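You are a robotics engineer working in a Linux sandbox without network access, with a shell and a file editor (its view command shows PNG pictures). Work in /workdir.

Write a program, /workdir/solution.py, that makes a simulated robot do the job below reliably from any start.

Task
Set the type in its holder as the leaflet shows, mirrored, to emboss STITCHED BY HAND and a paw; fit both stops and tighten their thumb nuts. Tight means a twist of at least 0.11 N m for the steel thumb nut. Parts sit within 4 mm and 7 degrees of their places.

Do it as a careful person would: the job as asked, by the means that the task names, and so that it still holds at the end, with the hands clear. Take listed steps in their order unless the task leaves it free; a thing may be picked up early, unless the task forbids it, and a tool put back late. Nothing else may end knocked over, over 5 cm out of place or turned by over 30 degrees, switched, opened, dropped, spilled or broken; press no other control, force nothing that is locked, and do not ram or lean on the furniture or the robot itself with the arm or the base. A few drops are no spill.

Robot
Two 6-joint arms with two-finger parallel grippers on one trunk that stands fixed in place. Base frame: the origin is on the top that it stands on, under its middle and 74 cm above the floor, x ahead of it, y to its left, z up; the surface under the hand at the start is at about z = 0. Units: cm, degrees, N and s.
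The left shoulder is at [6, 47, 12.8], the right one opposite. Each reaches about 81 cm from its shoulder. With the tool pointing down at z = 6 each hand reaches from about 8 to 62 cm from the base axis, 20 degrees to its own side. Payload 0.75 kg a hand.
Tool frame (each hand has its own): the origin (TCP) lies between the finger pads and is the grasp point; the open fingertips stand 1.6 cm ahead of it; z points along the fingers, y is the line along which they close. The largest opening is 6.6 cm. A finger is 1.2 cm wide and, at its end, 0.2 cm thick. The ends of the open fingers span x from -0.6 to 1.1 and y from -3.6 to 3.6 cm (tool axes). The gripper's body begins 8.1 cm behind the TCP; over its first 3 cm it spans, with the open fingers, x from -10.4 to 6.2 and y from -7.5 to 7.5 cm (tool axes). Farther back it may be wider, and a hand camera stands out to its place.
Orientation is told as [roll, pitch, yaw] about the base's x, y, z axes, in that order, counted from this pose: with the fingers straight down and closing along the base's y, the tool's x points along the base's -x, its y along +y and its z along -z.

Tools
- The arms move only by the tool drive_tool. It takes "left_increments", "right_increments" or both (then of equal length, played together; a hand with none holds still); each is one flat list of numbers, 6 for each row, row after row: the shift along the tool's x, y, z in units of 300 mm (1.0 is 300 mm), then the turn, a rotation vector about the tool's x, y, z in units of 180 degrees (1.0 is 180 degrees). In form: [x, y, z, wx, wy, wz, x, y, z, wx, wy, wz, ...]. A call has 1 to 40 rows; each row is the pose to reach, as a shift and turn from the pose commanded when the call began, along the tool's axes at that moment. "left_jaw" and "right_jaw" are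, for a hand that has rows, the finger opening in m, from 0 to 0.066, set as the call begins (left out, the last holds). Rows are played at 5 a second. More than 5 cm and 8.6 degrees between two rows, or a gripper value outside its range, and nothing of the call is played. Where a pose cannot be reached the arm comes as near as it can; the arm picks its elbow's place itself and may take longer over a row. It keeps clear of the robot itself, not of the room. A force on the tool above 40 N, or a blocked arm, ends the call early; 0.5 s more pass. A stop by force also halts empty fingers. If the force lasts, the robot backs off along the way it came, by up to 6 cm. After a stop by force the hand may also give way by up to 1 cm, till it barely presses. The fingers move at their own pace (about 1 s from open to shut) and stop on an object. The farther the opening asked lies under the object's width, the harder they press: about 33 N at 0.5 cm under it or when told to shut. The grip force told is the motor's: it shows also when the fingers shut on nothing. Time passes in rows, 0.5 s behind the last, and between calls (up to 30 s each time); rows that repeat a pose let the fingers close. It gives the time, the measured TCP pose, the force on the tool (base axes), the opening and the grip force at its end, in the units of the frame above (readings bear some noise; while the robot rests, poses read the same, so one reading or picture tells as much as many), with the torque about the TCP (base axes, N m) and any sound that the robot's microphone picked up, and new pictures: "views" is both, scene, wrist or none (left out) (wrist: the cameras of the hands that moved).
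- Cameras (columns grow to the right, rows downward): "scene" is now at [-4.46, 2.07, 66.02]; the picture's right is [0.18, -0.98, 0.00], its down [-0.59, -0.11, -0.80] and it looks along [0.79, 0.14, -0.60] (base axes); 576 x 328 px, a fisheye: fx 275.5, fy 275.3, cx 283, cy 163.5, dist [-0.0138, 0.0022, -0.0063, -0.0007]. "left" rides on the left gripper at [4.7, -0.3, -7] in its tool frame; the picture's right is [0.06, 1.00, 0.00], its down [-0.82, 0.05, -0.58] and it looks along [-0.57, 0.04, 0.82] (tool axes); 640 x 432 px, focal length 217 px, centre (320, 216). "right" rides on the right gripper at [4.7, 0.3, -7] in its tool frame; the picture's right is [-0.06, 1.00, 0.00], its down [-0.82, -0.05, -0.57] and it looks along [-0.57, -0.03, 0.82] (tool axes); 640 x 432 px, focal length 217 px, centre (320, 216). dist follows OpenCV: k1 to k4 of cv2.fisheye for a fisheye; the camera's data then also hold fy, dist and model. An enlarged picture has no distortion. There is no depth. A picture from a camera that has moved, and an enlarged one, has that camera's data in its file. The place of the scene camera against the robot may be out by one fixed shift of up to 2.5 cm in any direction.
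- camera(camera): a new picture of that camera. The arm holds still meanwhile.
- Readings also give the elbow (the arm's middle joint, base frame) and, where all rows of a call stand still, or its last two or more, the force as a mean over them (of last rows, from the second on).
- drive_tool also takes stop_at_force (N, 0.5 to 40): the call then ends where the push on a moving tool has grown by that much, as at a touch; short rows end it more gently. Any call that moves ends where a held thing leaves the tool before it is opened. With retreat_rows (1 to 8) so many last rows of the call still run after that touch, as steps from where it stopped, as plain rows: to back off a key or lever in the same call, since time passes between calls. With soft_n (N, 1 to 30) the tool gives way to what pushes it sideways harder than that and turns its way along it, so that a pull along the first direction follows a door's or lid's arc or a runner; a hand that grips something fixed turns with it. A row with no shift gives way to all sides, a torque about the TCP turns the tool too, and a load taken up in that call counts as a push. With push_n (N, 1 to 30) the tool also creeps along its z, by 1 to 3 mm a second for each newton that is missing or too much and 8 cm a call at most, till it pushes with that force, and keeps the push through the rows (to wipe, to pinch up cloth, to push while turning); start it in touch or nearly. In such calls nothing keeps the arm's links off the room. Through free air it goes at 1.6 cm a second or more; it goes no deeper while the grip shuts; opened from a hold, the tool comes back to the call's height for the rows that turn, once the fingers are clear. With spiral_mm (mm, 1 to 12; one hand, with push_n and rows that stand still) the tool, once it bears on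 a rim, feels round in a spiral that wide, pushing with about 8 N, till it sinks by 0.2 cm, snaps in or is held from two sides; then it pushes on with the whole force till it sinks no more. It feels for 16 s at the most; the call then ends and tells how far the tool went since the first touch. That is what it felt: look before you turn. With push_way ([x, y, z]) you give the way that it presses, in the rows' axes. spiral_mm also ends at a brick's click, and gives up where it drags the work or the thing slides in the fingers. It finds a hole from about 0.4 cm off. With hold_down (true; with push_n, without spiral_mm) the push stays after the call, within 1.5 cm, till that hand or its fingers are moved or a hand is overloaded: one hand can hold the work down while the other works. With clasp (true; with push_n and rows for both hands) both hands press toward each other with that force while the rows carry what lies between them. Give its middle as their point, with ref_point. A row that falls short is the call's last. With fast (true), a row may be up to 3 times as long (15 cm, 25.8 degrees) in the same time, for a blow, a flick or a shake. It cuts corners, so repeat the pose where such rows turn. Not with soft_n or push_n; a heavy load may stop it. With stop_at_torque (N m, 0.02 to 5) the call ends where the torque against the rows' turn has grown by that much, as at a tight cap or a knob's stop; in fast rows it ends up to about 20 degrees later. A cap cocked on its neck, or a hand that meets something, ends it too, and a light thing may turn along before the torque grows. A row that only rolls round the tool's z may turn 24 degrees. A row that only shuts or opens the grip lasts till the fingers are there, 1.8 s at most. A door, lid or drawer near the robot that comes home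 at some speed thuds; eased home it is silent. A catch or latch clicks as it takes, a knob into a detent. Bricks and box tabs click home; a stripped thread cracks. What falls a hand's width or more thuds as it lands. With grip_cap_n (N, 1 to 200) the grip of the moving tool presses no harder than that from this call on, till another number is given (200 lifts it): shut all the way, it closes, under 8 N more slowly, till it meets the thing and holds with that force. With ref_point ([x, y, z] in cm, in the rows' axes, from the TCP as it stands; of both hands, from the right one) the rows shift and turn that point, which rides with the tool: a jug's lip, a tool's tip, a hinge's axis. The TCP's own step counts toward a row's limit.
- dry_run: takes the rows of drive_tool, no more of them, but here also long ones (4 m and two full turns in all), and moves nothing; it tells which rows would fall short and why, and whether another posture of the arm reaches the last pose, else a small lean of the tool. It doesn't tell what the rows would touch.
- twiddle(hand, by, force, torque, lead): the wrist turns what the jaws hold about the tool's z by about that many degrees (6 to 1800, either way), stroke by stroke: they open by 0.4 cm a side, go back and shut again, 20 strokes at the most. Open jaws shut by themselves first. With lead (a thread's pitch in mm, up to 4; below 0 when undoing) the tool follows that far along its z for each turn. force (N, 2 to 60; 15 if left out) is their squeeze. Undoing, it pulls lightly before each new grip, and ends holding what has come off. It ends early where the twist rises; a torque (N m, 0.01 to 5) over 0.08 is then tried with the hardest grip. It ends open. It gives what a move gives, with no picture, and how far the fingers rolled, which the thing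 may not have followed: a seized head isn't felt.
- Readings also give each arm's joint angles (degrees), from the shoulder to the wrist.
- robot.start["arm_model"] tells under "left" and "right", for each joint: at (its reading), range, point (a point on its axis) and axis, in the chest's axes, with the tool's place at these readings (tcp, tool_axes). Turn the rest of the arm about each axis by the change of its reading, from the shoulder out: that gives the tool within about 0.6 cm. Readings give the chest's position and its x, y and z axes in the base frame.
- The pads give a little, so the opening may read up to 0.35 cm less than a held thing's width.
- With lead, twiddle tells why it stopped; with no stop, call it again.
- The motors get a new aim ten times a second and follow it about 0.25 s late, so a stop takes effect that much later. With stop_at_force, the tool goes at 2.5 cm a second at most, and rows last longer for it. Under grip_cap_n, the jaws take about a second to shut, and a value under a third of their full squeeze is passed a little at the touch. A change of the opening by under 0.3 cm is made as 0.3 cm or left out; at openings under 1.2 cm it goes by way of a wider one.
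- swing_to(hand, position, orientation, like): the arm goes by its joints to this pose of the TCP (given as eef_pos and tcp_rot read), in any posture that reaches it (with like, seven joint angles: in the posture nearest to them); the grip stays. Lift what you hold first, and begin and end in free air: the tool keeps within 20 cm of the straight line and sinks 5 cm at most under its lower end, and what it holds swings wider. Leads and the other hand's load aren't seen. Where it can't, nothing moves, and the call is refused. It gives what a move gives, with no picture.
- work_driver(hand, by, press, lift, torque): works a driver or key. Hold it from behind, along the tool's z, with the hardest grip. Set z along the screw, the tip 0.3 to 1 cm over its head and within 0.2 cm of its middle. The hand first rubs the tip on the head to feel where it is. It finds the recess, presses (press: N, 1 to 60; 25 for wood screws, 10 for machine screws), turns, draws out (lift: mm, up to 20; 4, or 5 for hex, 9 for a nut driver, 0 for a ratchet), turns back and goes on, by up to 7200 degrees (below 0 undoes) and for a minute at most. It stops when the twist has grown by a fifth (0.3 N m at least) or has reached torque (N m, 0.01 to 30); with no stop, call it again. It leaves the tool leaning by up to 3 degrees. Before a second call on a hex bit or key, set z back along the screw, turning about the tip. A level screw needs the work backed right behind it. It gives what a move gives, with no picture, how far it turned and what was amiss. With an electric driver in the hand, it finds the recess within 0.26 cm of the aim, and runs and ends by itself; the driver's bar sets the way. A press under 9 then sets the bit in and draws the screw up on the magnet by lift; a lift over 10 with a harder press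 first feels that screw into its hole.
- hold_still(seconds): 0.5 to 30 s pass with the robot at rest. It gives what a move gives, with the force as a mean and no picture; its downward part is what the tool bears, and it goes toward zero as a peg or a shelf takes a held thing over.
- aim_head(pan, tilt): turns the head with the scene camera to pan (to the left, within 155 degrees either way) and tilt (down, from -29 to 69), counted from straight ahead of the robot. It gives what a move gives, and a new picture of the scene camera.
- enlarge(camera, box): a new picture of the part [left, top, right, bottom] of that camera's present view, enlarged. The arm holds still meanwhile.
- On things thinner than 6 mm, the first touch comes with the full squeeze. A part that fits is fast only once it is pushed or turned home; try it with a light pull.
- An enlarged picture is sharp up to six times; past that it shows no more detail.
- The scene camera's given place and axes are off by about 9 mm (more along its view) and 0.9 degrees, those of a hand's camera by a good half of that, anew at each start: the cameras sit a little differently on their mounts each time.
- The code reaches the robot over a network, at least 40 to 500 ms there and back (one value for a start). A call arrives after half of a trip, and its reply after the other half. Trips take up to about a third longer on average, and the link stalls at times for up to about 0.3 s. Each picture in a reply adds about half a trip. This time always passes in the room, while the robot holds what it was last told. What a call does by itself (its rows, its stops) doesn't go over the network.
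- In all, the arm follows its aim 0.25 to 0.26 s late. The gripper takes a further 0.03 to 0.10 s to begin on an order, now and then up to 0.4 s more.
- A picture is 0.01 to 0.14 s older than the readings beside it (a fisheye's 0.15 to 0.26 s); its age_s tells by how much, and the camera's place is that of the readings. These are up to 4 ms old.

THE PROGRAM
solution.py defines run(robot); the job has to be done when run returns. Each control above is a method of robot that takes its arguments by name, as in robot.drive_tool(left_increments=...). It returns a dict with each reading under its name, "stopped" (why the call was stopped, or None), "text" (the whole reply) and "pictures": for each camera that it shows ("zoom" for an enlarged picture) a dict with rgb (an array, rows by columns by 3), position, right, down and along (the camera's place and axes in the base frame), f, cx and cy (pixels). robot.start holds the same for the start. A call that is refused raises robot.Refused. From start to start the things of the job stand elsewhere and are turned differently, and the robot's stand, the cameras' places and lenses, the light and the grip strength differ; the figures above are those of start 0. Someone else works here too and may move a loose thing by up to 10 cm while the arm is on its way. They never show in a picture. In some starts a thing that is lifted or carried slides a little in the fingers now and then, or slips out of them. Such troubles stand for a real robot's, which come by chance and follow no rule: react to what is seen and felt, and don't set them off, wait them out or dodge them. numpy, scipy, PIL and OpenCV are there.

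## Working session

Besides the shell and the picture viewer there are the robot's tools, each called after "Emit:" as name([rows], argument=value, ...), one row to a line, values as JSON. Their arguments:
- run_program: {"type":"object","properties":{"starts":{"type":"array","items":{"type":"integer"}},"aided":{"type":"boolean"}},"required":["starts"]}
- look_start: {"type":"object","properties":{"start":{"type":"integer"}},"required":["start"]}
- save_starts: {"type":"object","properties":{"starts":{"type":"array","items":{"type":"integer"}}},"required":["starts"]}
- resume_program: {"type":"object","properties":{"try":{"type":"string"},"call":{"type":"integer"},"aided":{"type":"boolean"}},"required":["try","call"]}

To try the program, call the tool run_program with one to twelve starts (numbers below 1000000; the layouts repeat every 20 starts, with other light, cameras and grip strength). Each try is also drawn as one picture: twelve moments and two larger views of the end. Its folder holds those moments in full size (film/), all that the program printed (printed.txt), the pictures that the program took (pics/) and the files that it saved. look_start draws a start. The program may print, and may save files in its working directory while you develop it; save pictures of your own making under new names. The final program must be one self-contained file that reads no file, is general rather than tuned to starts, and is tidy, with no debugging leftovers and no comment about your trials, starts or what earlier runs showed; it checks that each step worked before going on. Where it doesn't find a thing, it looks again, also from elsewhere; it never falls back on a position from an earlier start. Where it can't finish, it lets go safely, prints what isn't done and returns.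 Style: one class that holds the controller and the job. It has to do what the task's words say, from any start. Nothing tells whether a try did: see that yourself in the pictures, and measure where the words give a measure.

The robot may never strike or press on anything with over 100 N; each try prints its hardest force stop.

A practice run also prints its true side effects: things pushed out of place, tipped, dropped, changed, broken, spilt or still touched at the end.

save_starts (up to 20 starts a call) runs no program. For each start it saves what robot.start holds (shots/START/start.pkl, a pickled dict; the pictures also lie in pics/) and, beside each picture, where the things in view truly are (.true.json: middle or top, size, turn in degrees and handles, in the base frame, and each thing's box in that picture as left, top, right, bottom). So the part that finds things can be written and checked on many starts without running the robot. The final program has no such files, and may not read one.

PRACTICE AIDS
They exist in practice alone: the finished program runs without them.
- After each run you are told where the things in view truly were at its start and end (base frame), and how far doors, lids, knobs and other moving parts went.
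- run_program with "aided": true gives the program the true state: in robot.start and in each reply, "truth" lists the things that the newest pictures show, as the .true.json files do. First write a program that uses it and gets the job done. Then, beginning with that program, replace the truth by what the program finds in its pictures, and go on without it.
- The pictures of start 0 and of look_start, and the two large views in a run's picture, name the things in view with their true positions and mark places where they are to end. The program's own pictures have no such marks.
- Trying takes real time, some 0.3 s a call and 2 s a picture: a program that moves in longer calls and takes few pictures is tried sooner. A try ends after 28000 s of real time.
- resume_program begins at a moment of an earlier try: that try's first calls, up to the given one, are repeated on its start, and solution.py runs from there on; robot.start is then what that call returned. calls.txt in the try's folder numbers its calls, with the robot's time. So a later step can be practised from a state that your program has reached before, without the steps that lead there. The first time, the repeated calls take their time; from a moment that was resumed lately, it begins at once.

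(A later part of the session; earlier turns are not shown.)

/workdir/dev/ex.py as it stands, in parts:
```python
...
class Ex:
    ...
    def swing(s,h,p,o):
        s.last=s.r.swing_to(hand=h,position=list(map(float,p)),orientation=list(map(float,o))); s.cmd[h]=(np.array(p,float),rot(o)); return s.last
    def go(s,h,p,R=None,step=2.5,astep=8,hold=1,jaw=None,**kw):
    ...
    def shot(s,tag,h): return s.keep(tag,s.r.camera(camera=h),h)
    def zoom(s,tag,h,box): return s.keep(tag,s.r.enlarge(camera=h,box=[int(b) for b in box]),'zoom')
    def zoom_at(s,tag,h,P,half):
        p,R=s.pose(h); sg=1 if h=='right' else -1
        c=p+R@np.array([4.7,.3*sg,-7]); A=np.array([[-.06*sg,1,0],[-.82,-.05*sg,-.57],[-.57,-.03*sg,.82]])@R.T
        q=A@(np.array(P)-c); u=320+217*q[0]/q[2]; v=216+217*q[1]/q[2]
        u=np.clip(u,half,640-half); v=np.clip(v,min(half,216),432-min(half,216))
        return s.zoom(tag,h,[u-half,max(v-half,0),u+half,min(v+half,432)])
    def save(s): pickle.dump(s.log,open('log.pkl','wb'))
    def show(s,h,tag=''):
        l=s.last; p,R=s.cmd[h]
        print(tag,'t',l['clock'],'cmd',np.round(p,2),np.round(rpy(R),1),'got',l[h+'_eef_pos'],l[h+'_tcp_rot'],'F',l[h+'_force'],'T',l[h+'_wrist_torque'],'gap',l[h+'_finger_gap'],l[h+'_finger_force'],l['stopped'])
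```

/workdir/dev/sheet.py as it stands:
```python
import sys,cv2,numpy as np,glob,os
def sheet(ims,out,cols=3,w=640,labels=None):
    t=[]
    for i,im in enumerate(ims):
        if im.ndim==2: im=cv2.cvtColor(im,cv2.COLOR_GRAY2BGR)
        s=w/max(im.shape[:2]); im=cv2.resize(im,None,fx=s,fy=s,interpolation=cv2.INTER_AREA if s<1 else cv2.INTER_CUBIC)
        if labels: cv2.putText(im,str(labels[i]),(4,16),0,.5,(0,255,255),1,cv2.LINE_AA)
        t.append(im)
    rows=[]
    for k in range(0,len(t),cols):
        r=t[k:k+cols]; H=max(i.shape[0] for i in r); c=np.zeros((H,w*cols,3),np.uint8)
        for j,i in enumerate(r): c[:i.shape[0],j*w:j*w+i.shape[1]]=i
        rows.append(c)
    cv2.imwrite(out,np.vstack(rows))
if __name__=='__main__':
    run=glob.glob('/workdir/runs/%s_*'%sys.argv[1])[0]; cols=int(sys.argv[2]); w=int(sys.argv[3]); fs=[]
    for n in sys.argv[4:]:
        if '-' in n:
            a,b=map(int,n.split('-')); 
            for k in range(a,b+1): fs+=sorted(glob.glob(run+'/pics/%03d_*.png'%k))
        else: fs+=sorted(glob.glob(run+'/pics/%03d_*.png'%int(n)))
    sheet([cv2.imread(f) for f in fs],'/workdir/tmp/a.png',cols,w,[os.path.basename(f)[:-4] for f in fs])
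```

View /workdir/tmp/a.png

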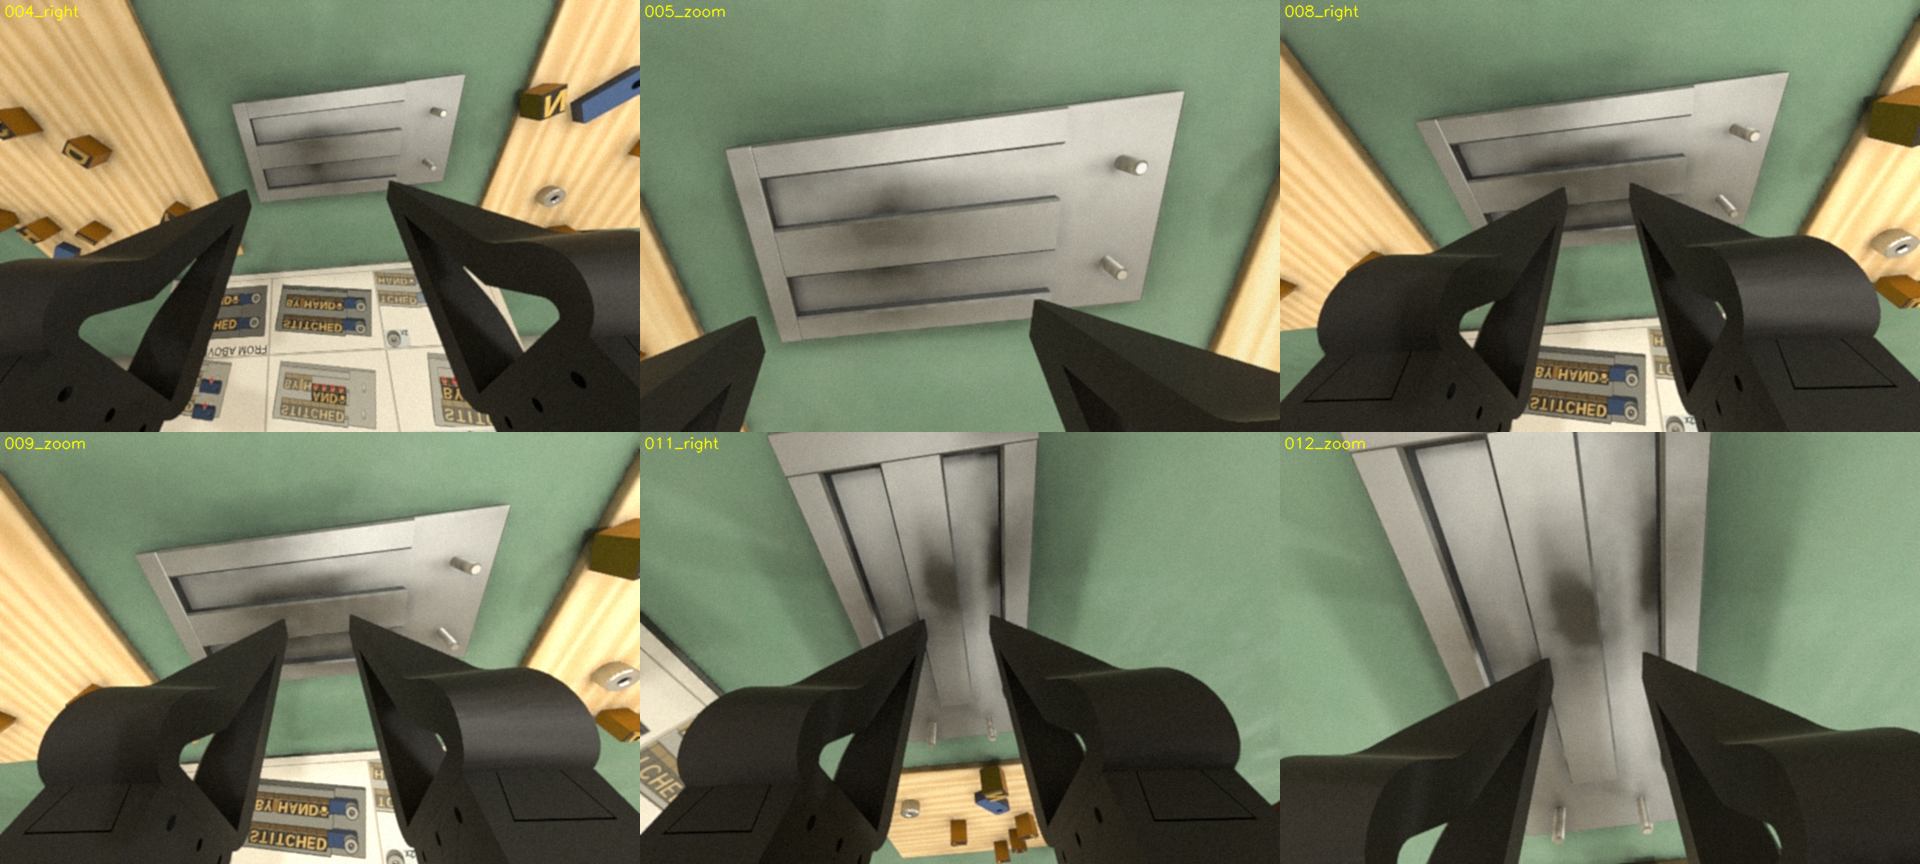

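```bash
cd /workdir; python3 dev/sheet.py 004 3 640 16-31
```

```text
(no output)
```

View /workdir/tmp/a.png

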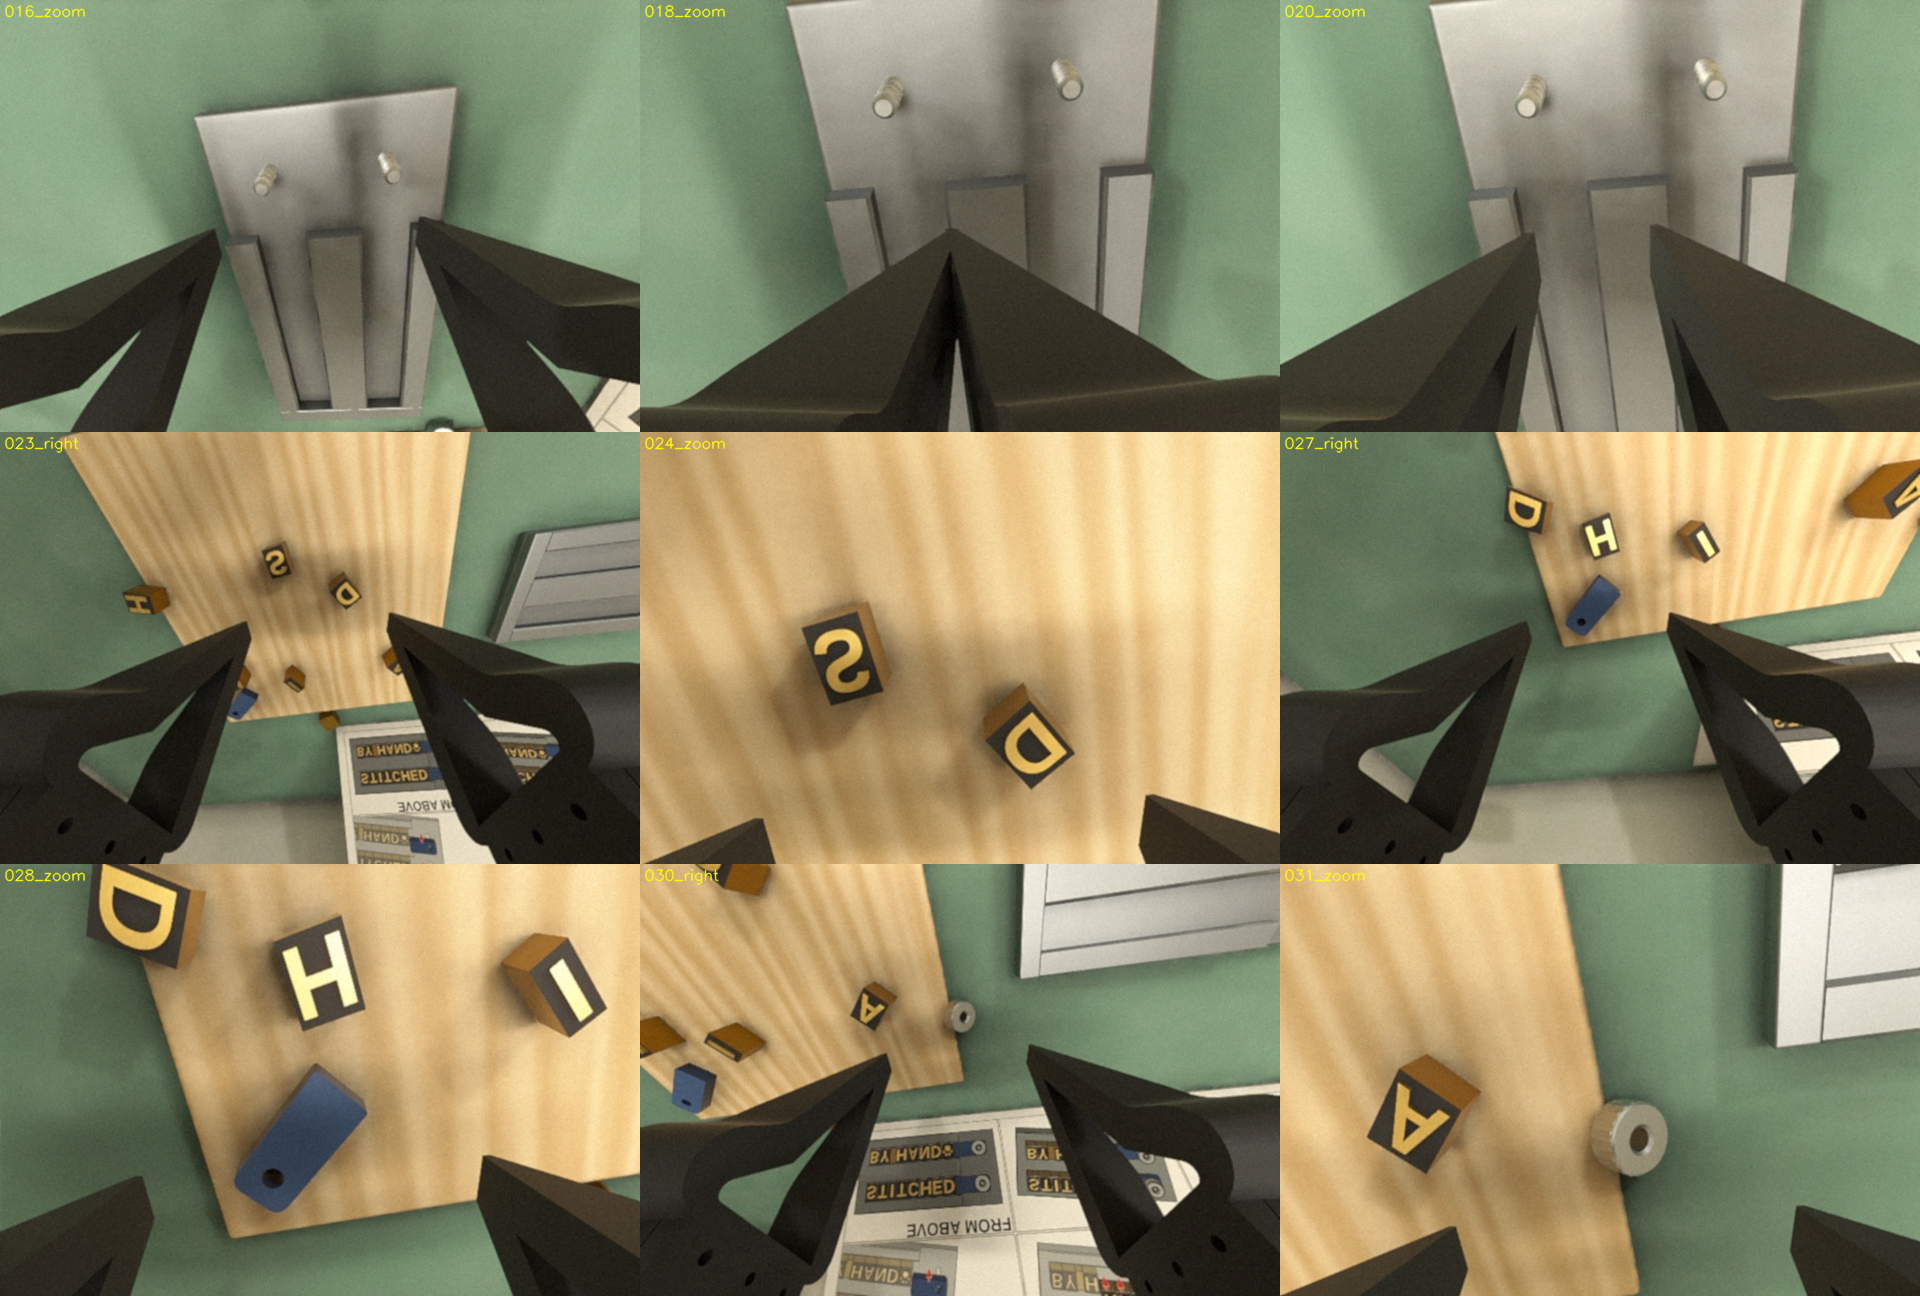

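```bash
cd /workdir; cat > solution.py <<'E'
import sys; sys.path.insert(0,'/workdir/dev')
from ex import *
def run(robot):
    e=Ex(robot); t0=time.time()
    e.swing('left',[25,35,25],[0,0,0])
    h='right'
    e.swing(h,[32,-4,14],[0,0,0]); e.show(h)
    e.go(h,[32,0,9],[0,0,-90],jaw=6.6); e.show(h)
    e.go(h,[30,3,6],[0,-25,-90],jaw=6.6); e.show(h)
    e.shot('a',h)
    e.zoom_at('a',h,[32.5,2.3,1],36)
    e.zoom_at('a',h,[29.5,2.3,1],36)
    e.zoom_at('a',h,[30.4,5.3,2],36)
    e.go(h,[30,3,6],[0,25,-90],jaw=6.6); e.show(h)
    e.shot('b',h)
    e.zoom_at('b',h,[32.5,2.3,1],36)
    e.zoom_at('b',h,[29.5,2.3,1],36)
    e.zoom_at('b',h,[30.4,5.3,2],36)
    e.go(h,[30,-2,8],[0,0,0],jaw=6.6); e.show(h)
    e.go(h,[27,3,5],[0,-20,0],jaw=6.6); e.show(h)
    e.shot('c',h)
    e.zoom_at('c',h,[30.4,5.3,2],36)
    e.zoom_at('c',h,[28.5,2.3,1],36)
    e.go(h,[27,-8,5],[0,-20,0],jaw=6.6); e.show(h)
    e.shot('d',h)
    e.zoom_at('d',h,[29.5,-10,1],36)
    e.save()
E
```

```text
(no output)
```

Emit:
run_program(starts=[4])

```text
start 4: the program ran to its end; ended at 18 s after 21 calls; force stops 0; side effects: none; picture: runs/005_start4/film.png
truly, at the start (base frame, cm): type holder middle [32.5, -2.0, 1.4], turned -90.0 degrees; letter s block middle [27.3, -29.7, 2.0], turned -82.0 degrees; letter t block middle [26.8, 24.8, 2.0], turned 121.0 degrees; letter i block middle [38.7, -30.7, 2.0], turned 125.0 degrees; letter t block middle [29.9, 33.8, 2.0], turned -83.0 degrees; letter c block middle [27.8, 29.6, 2.0], turned 91.0 degrees; letter h block middle [37.7, -36.4, 2.0], turned -79.0 degrees; letter e block middle [44.6, 21.1, 2.0], turned -177.0 degrees; letter d block middle [30.2, -25.1, 2.0], turned 126.0 degrees; letter b block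 middle [47.0, -27.9, 0.7], turned 168.0 degrees; letter y block middle [35.1, 24.6, 2.0], turned -98.0 degrees; space block middle [43.8, 17.1, 1.7], turned -32.0 degrees; letter h block middle [29.0, -41.0, 2.0], turned -14.0 degrees; letter a block middle [37.5, -20.5, 2.0], turned -134.0 degrees; letter n block middle [30.4, 13.0, 2.0], turned 109.0 degrees; letter d block middle [36.0, -40.2, 2.0], turned 154.0 degrees
truly, at the end (base frame, cm): type holder middle [32.5, -2.2, 1.4], turned -89.0 degrees; letter t block middle [26.8, 24.8, 2.0], turned 121.0 degrees; letter i block middle [38.7, -30.7, 2.0], turned 125.0 degrees; letter t block middle [29.9, 33.8, 2.0], turned -83.0 degrees; letter c block middle [27.8, 29.6, 2.0], turned 91.0 degrees; letter e block middle [44.6, 21.1, 2.0], turned -177.0 degrees; letter b block middle [47.0, -27.9, 0.7], turned 168.0 degrees; letter y block middle [35.1, 24.6, 2.0], turned -98.0 degrees; space block middle [43.8, 17.1, 1.7], turned -32.0 degrees; letter h block middle [29.0, -41.0, 2.0], turned -14.0 degrees; letter a block middle [37.5, -20.5, 2.0], turned -134.0 degrees; letter n block middle [30.4, 13.0, 2.0], turned 109.0 degrees; paw block middle [47.0, 26.4, 0.8], turned 110.0 degrees; blue line stop middle [30.6, 18.7, 1.3], turned -59.0 degrees; blue line stop middle [42.4, -37.7, 1.3], turned 135.0 degrees; steel thumb nut middle [39.6, 18.1, 1.4], turned -144.0 degrees
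 t 3.0 cmd [32. -4. 14.] [0. 0. 0.] got [31.96, -4.47, 13.42] [-1.0, 0.7, 0.1] F [-6.6, -10.3, -1.9] T [-0.21, 0.05, 0.05] gap 6.6 0.1 None
 t 6.4 cmd [32.  0.  9.] [  0.   0. -90.] got [31.94, -0.38, 8.27] [-0.6, -1.2, -89.7] F [-6.3, -12.7, -1.0] T [-0.11, 0.11, 0.03] gap 6.6 0.0 None
 t 7.9 cmd [30.  3.  6.] [  0. -25. -90.] got [30.85, 1.5, 6.52] [-0.4, -14.7, -90.0] F [-2.5, -7.6, -0.2] T [0.16, -0.13, 0.01] gap 6.6 0.1 None
 t 10.8 cmd [30.  3.  6.] [ -0.  25. -90.] got [30.56, 1.41, 4.77] [-1.8, 33.3, -90.8] F [6.6, 10.4, -3.1] T [-0.15, 0.16, 0.11] gap 6.6 0.1 None
 t 14.5 cmd [30. -2.  8.] [0. 0. 0.] got [30.78, -4.05, 6.36] [8.9, 1.5, -0.4] F [1.3, 1.2, -2.9] T [0.23, -0.06, -0.07] gap 6.6 0.1 None
 t 15.9 cmd [27.  3.  5.] [  0. -20.   0.] got [27.83, 1.26, 5.55] [10.3, -19.0, -3.6] F [-2.7, -9.0, 1.1] T [-0.2, 0.04, -0.05] gap 6.6 0.0 None
 t 18.1 cmd [27. -8.  5.] [  0. -20.   0.] got [27.55, -9.25, 2.68] [9.6, -18.6, -3.2] F [2.5, 9.3, -2.2] T [-0.13, 0.09, -0.08] gap 6.6 0.1 None
```

```bash
cd /workdir; python3 dev/sheet.py 005 3 640 1-40
```

```text
(no output)
```

View /workdir/tmp/a.png

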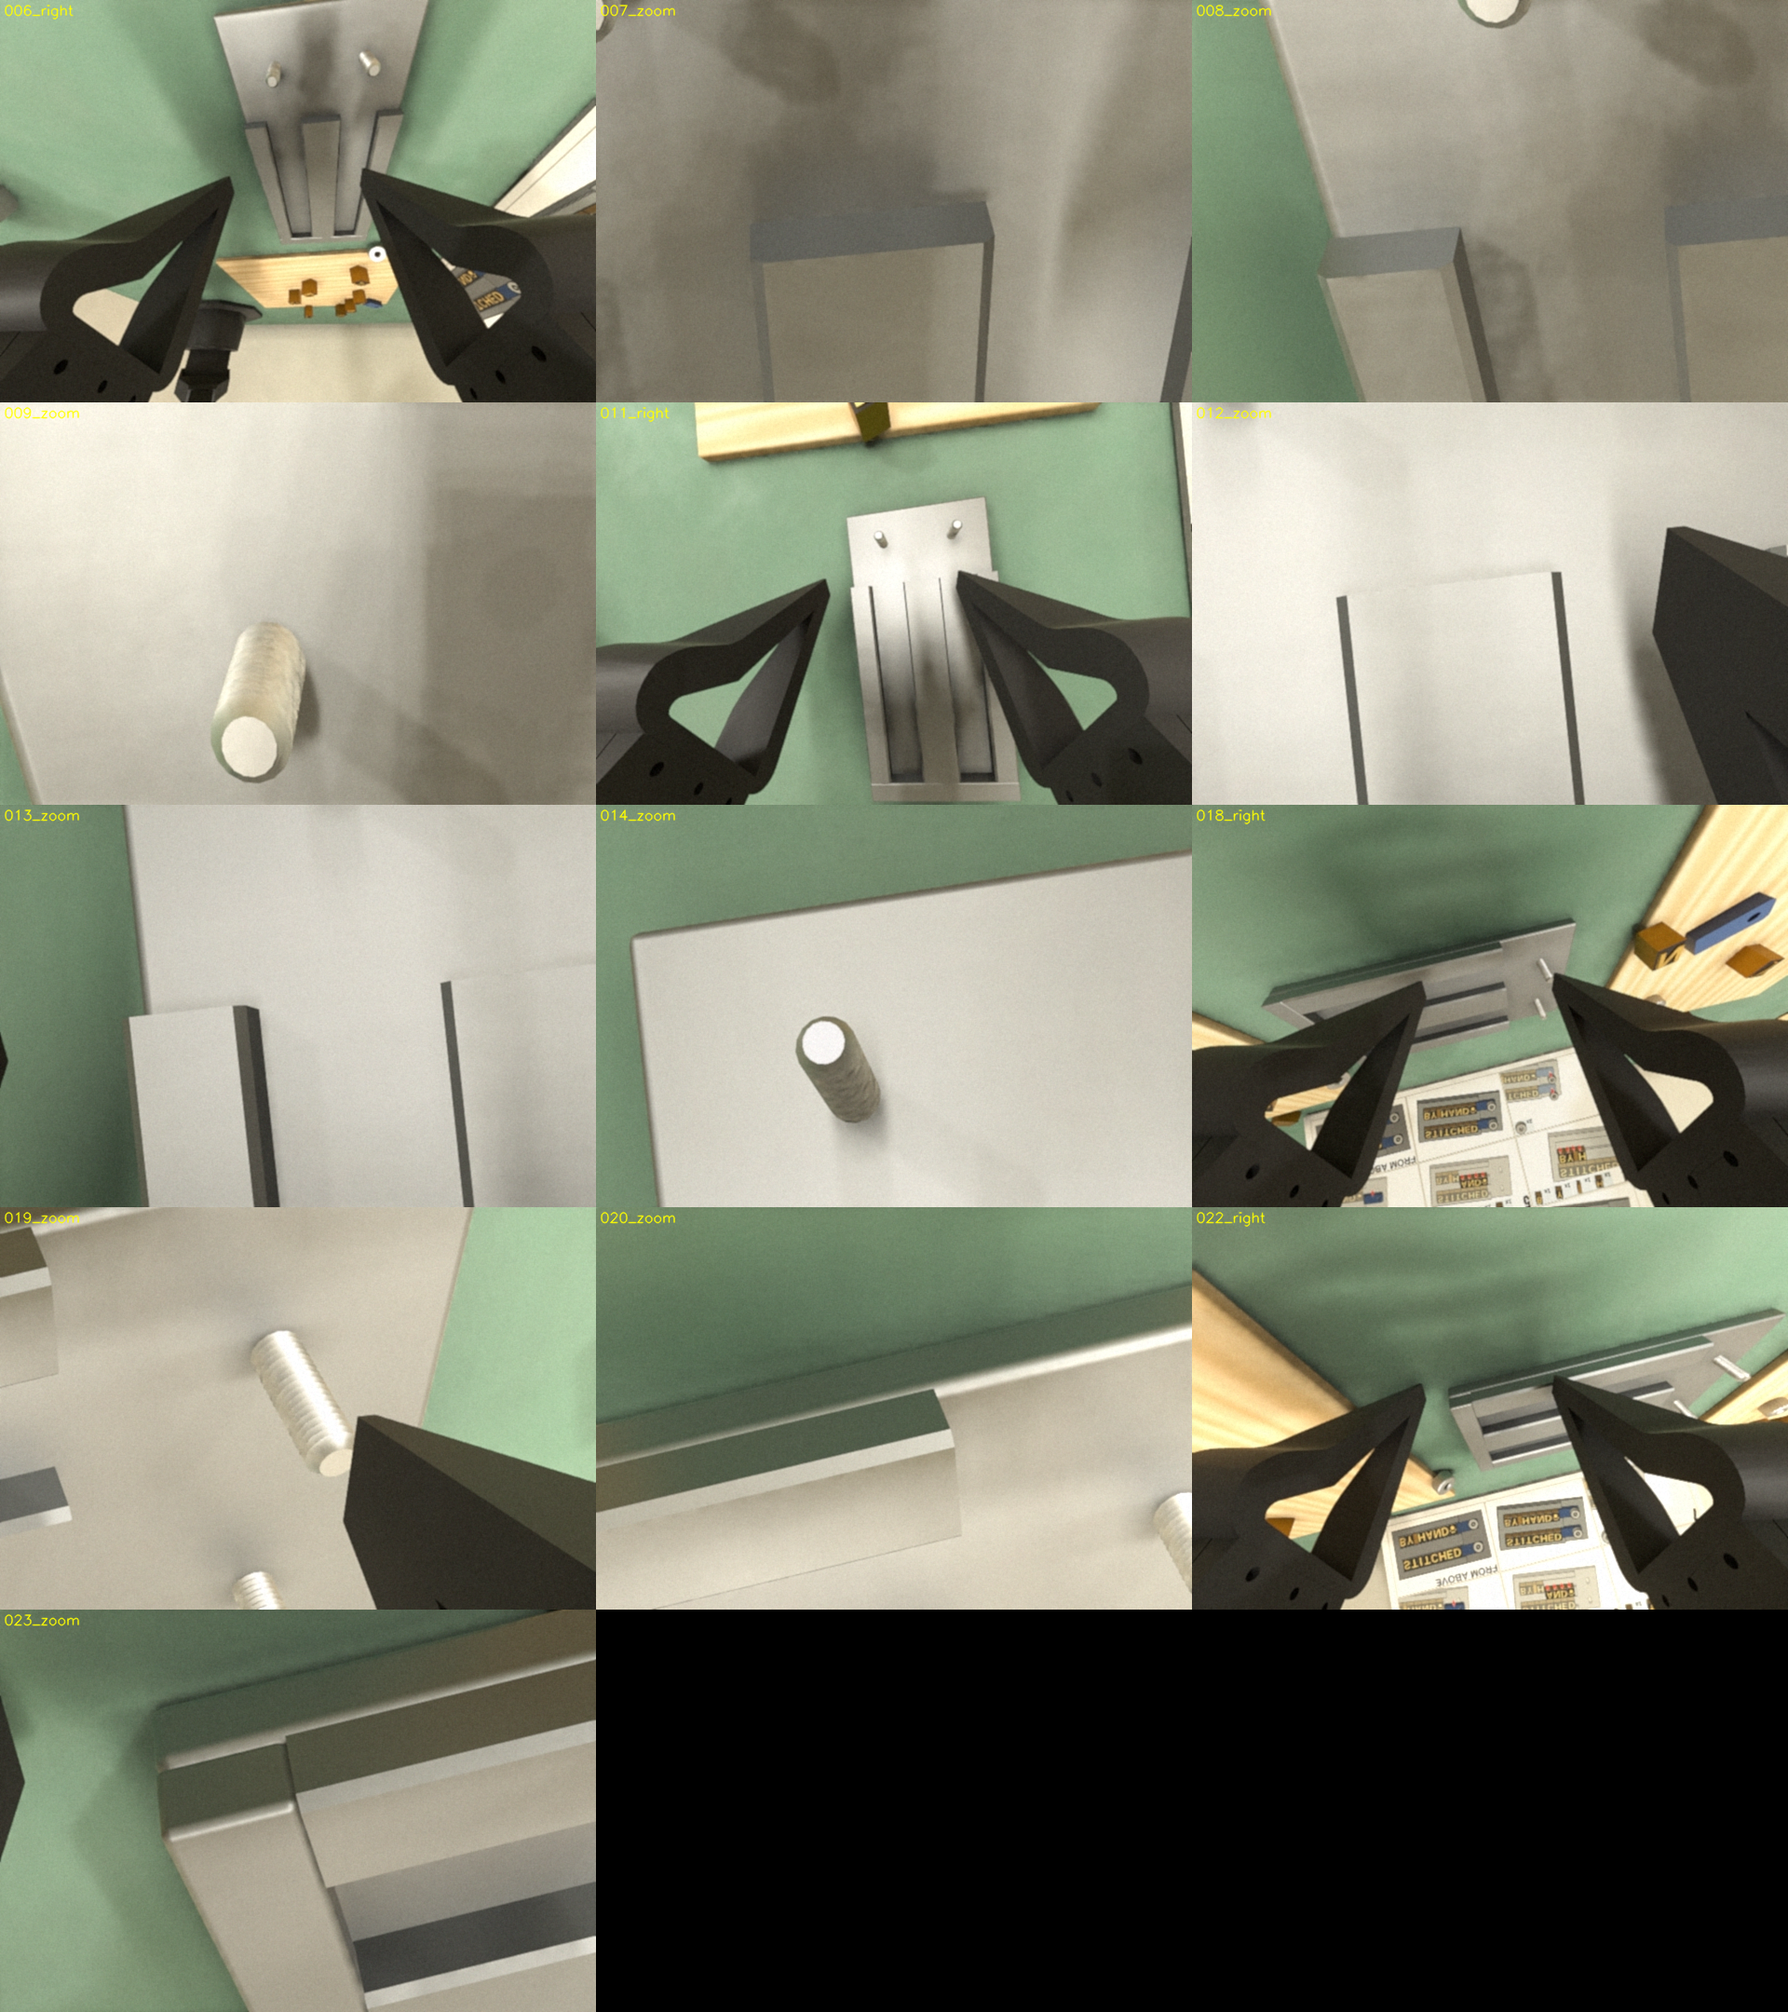

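```bash
cd /workdir; cat >> dev/ex.py <<'E'
    def note(s,tag):
        st={k:v for k,v in s.last.items() if k not in('pictures','text','truth','arm_model')}
        s.log.append(dict(tag=tag,pic=None,state=st,cmd={k:v for k,v in s.cmd.items()}))
E
cat > solution.py <<'E'
import sys; sys.path.insert(0,'/workdir/dev')
from ex import *
def run(robot):
    e=Ex(robot); t0=time.time()
    pickle.dump(robot.start['arm_model'],open('arm.pkl','wb'))
    for h,o,sg in (('right','left',1),('left','right',-1)):
        e.swing(o,[25,35*sg,25],[0,0,0])
        e.swing(h,[32,-4*sg,14],[0,0,0]); e.note(h+' swing')
        e.go(h,[32,-2,9],[0,0,-90],jaw=6.6); e.zoom(h+' base',h,[160,10,480,226])
        for k in range(4):
            e.last=robot.hold_still(seconds=2); e.note(h+' hold')
        P=np.array([32,-2,9.])
        for ax in range(3):
            for d in [.2]*6+[-.2]*12+[.2]*6:
                P[ax]+=d; e.go(h,P.copy(),hold=0); e.zoom(h+' step%d'%ax,h,[160,10,480,226])
        for ax in range(3):
            o=np.array([0,0,-90.])
            for d in [1]*3+[-1]*6+[1]*3:
                o[ax]+=d; e.go(h,P.copy(),o.copy(),hold=0); e.zoom(h+' turn%d'%ax,h,[160,10,480,226])
        rng=np.random.default_rng(1)
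        for k in range(14):
            y=[-90,-45,0,45,90,45,0,-45,-90,-60,-30,0,30,60][k]
            e.go(h,[32+rng.uniform(-4,2),-2-sg*rng.uniform(-2,6),rng.uniform(8,15)],[0,0,y]); e.shot(h+' pose',h)
        e.go(h,[32,-4*sg,16],[0,0,0])
    print(time.time()-t0)
    e.save()
E
```

```text
(no output)
```

Emit:
run_program(starts=[4], aided=true)

```text
start 4: the program ran to its end; ended at 297 s after 506 calls; force stops 0; side effects: none; picture: runs/006_start4/film.png
truly, at the start (base frame, cm): type holder middle [32.5, -2.0, 1.4], turned -90.0 degrees; letter s block middle [27.3, -29.7, 2.0], turned -82.0 degrees; letter t block middle [26.8, 24.8, 2.0], turned 121.0 degrees; letter i block middle [38.7, -30.7, 2.0], turned 125.0 degrees; letter t block middle [29.9, 33.8, 2.0], turned -83.0 degrees; letter c block middle [27.8, 29.6, 2.0], turned 91.0 degrees; letter h block middle [37.7, -36.4, 2.0], turned -79.0 degrees; letter e block middle [44.6, 21.1, 2.0], turned -177.0 degrees; letter d block middle [30.2, -25.1, 2.0], turned 126.0 degrees; letter b block middle [47.0, -27.9, 0.7], turned 168.0 degrees; letter y block middle [35.1, 24.6, 2.0], turned -98.0 degrees; space block middle [43.8, 17.1, 1.7], turned -32.0 degrees; letter h block middle [29.0, -41.0, 2.0], turned -14.0 degrees; letter a block middle [37.5, -20.5, 2.0], turned -134.0 degrees; letter n block middle [30.4, 13.0, 2.0], turned 109.0 degrees; letter d block middle [36.0, -40.2, 2.0], turned 154.0 degrees
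truly, at the end (base frame, cm): type holder middle [32.5, -2.0, 1.4], turned -90.0 degrees; letter s block middle [27.3, -29.7, 2.0], turned -82.0 degrees; letter t block middle [26.8, 24.8, 2.0], turned 121.0 degrees; letter i block middle [38.7, -30.7, 2.0], turned 125.0 degrees; letter t block middle [29.9, 33.8, 2.0], turned -83.0 degrees; letter c block middle [27.8, 29.6, 2.0], turned 91.0 degrees; letter h block middle [37.7, -36.4, 2.0], turned -79.0 degrees; letter e block middle [44.6, 21.1, 2.0], turned -177.0 degrees; letter d block middle [30.2, -25.1, 2.0], turned 126.0 degrees; letter b block middle [47.0, -27.9, 0.7], turned 168.0 degrees; letter y block middle [35.1, 24.6, 2.0], turned -98.0 degrees; space block middle [43.8, 17.1, 1.7], turned -32.0 degrees; letter h block middle [29.0, -41.0, 2.0], turned -14.0 degrees; letter a block middle [37.5, -20.5, 2.0], turned -134.0 degrees; letter n block middle [30.4, 13.0, 2.0], turned 109.0 degrees; letter d block middle [36.0, -40.2, 2.0], turned 154.0 degrees
296.24912667274475
```

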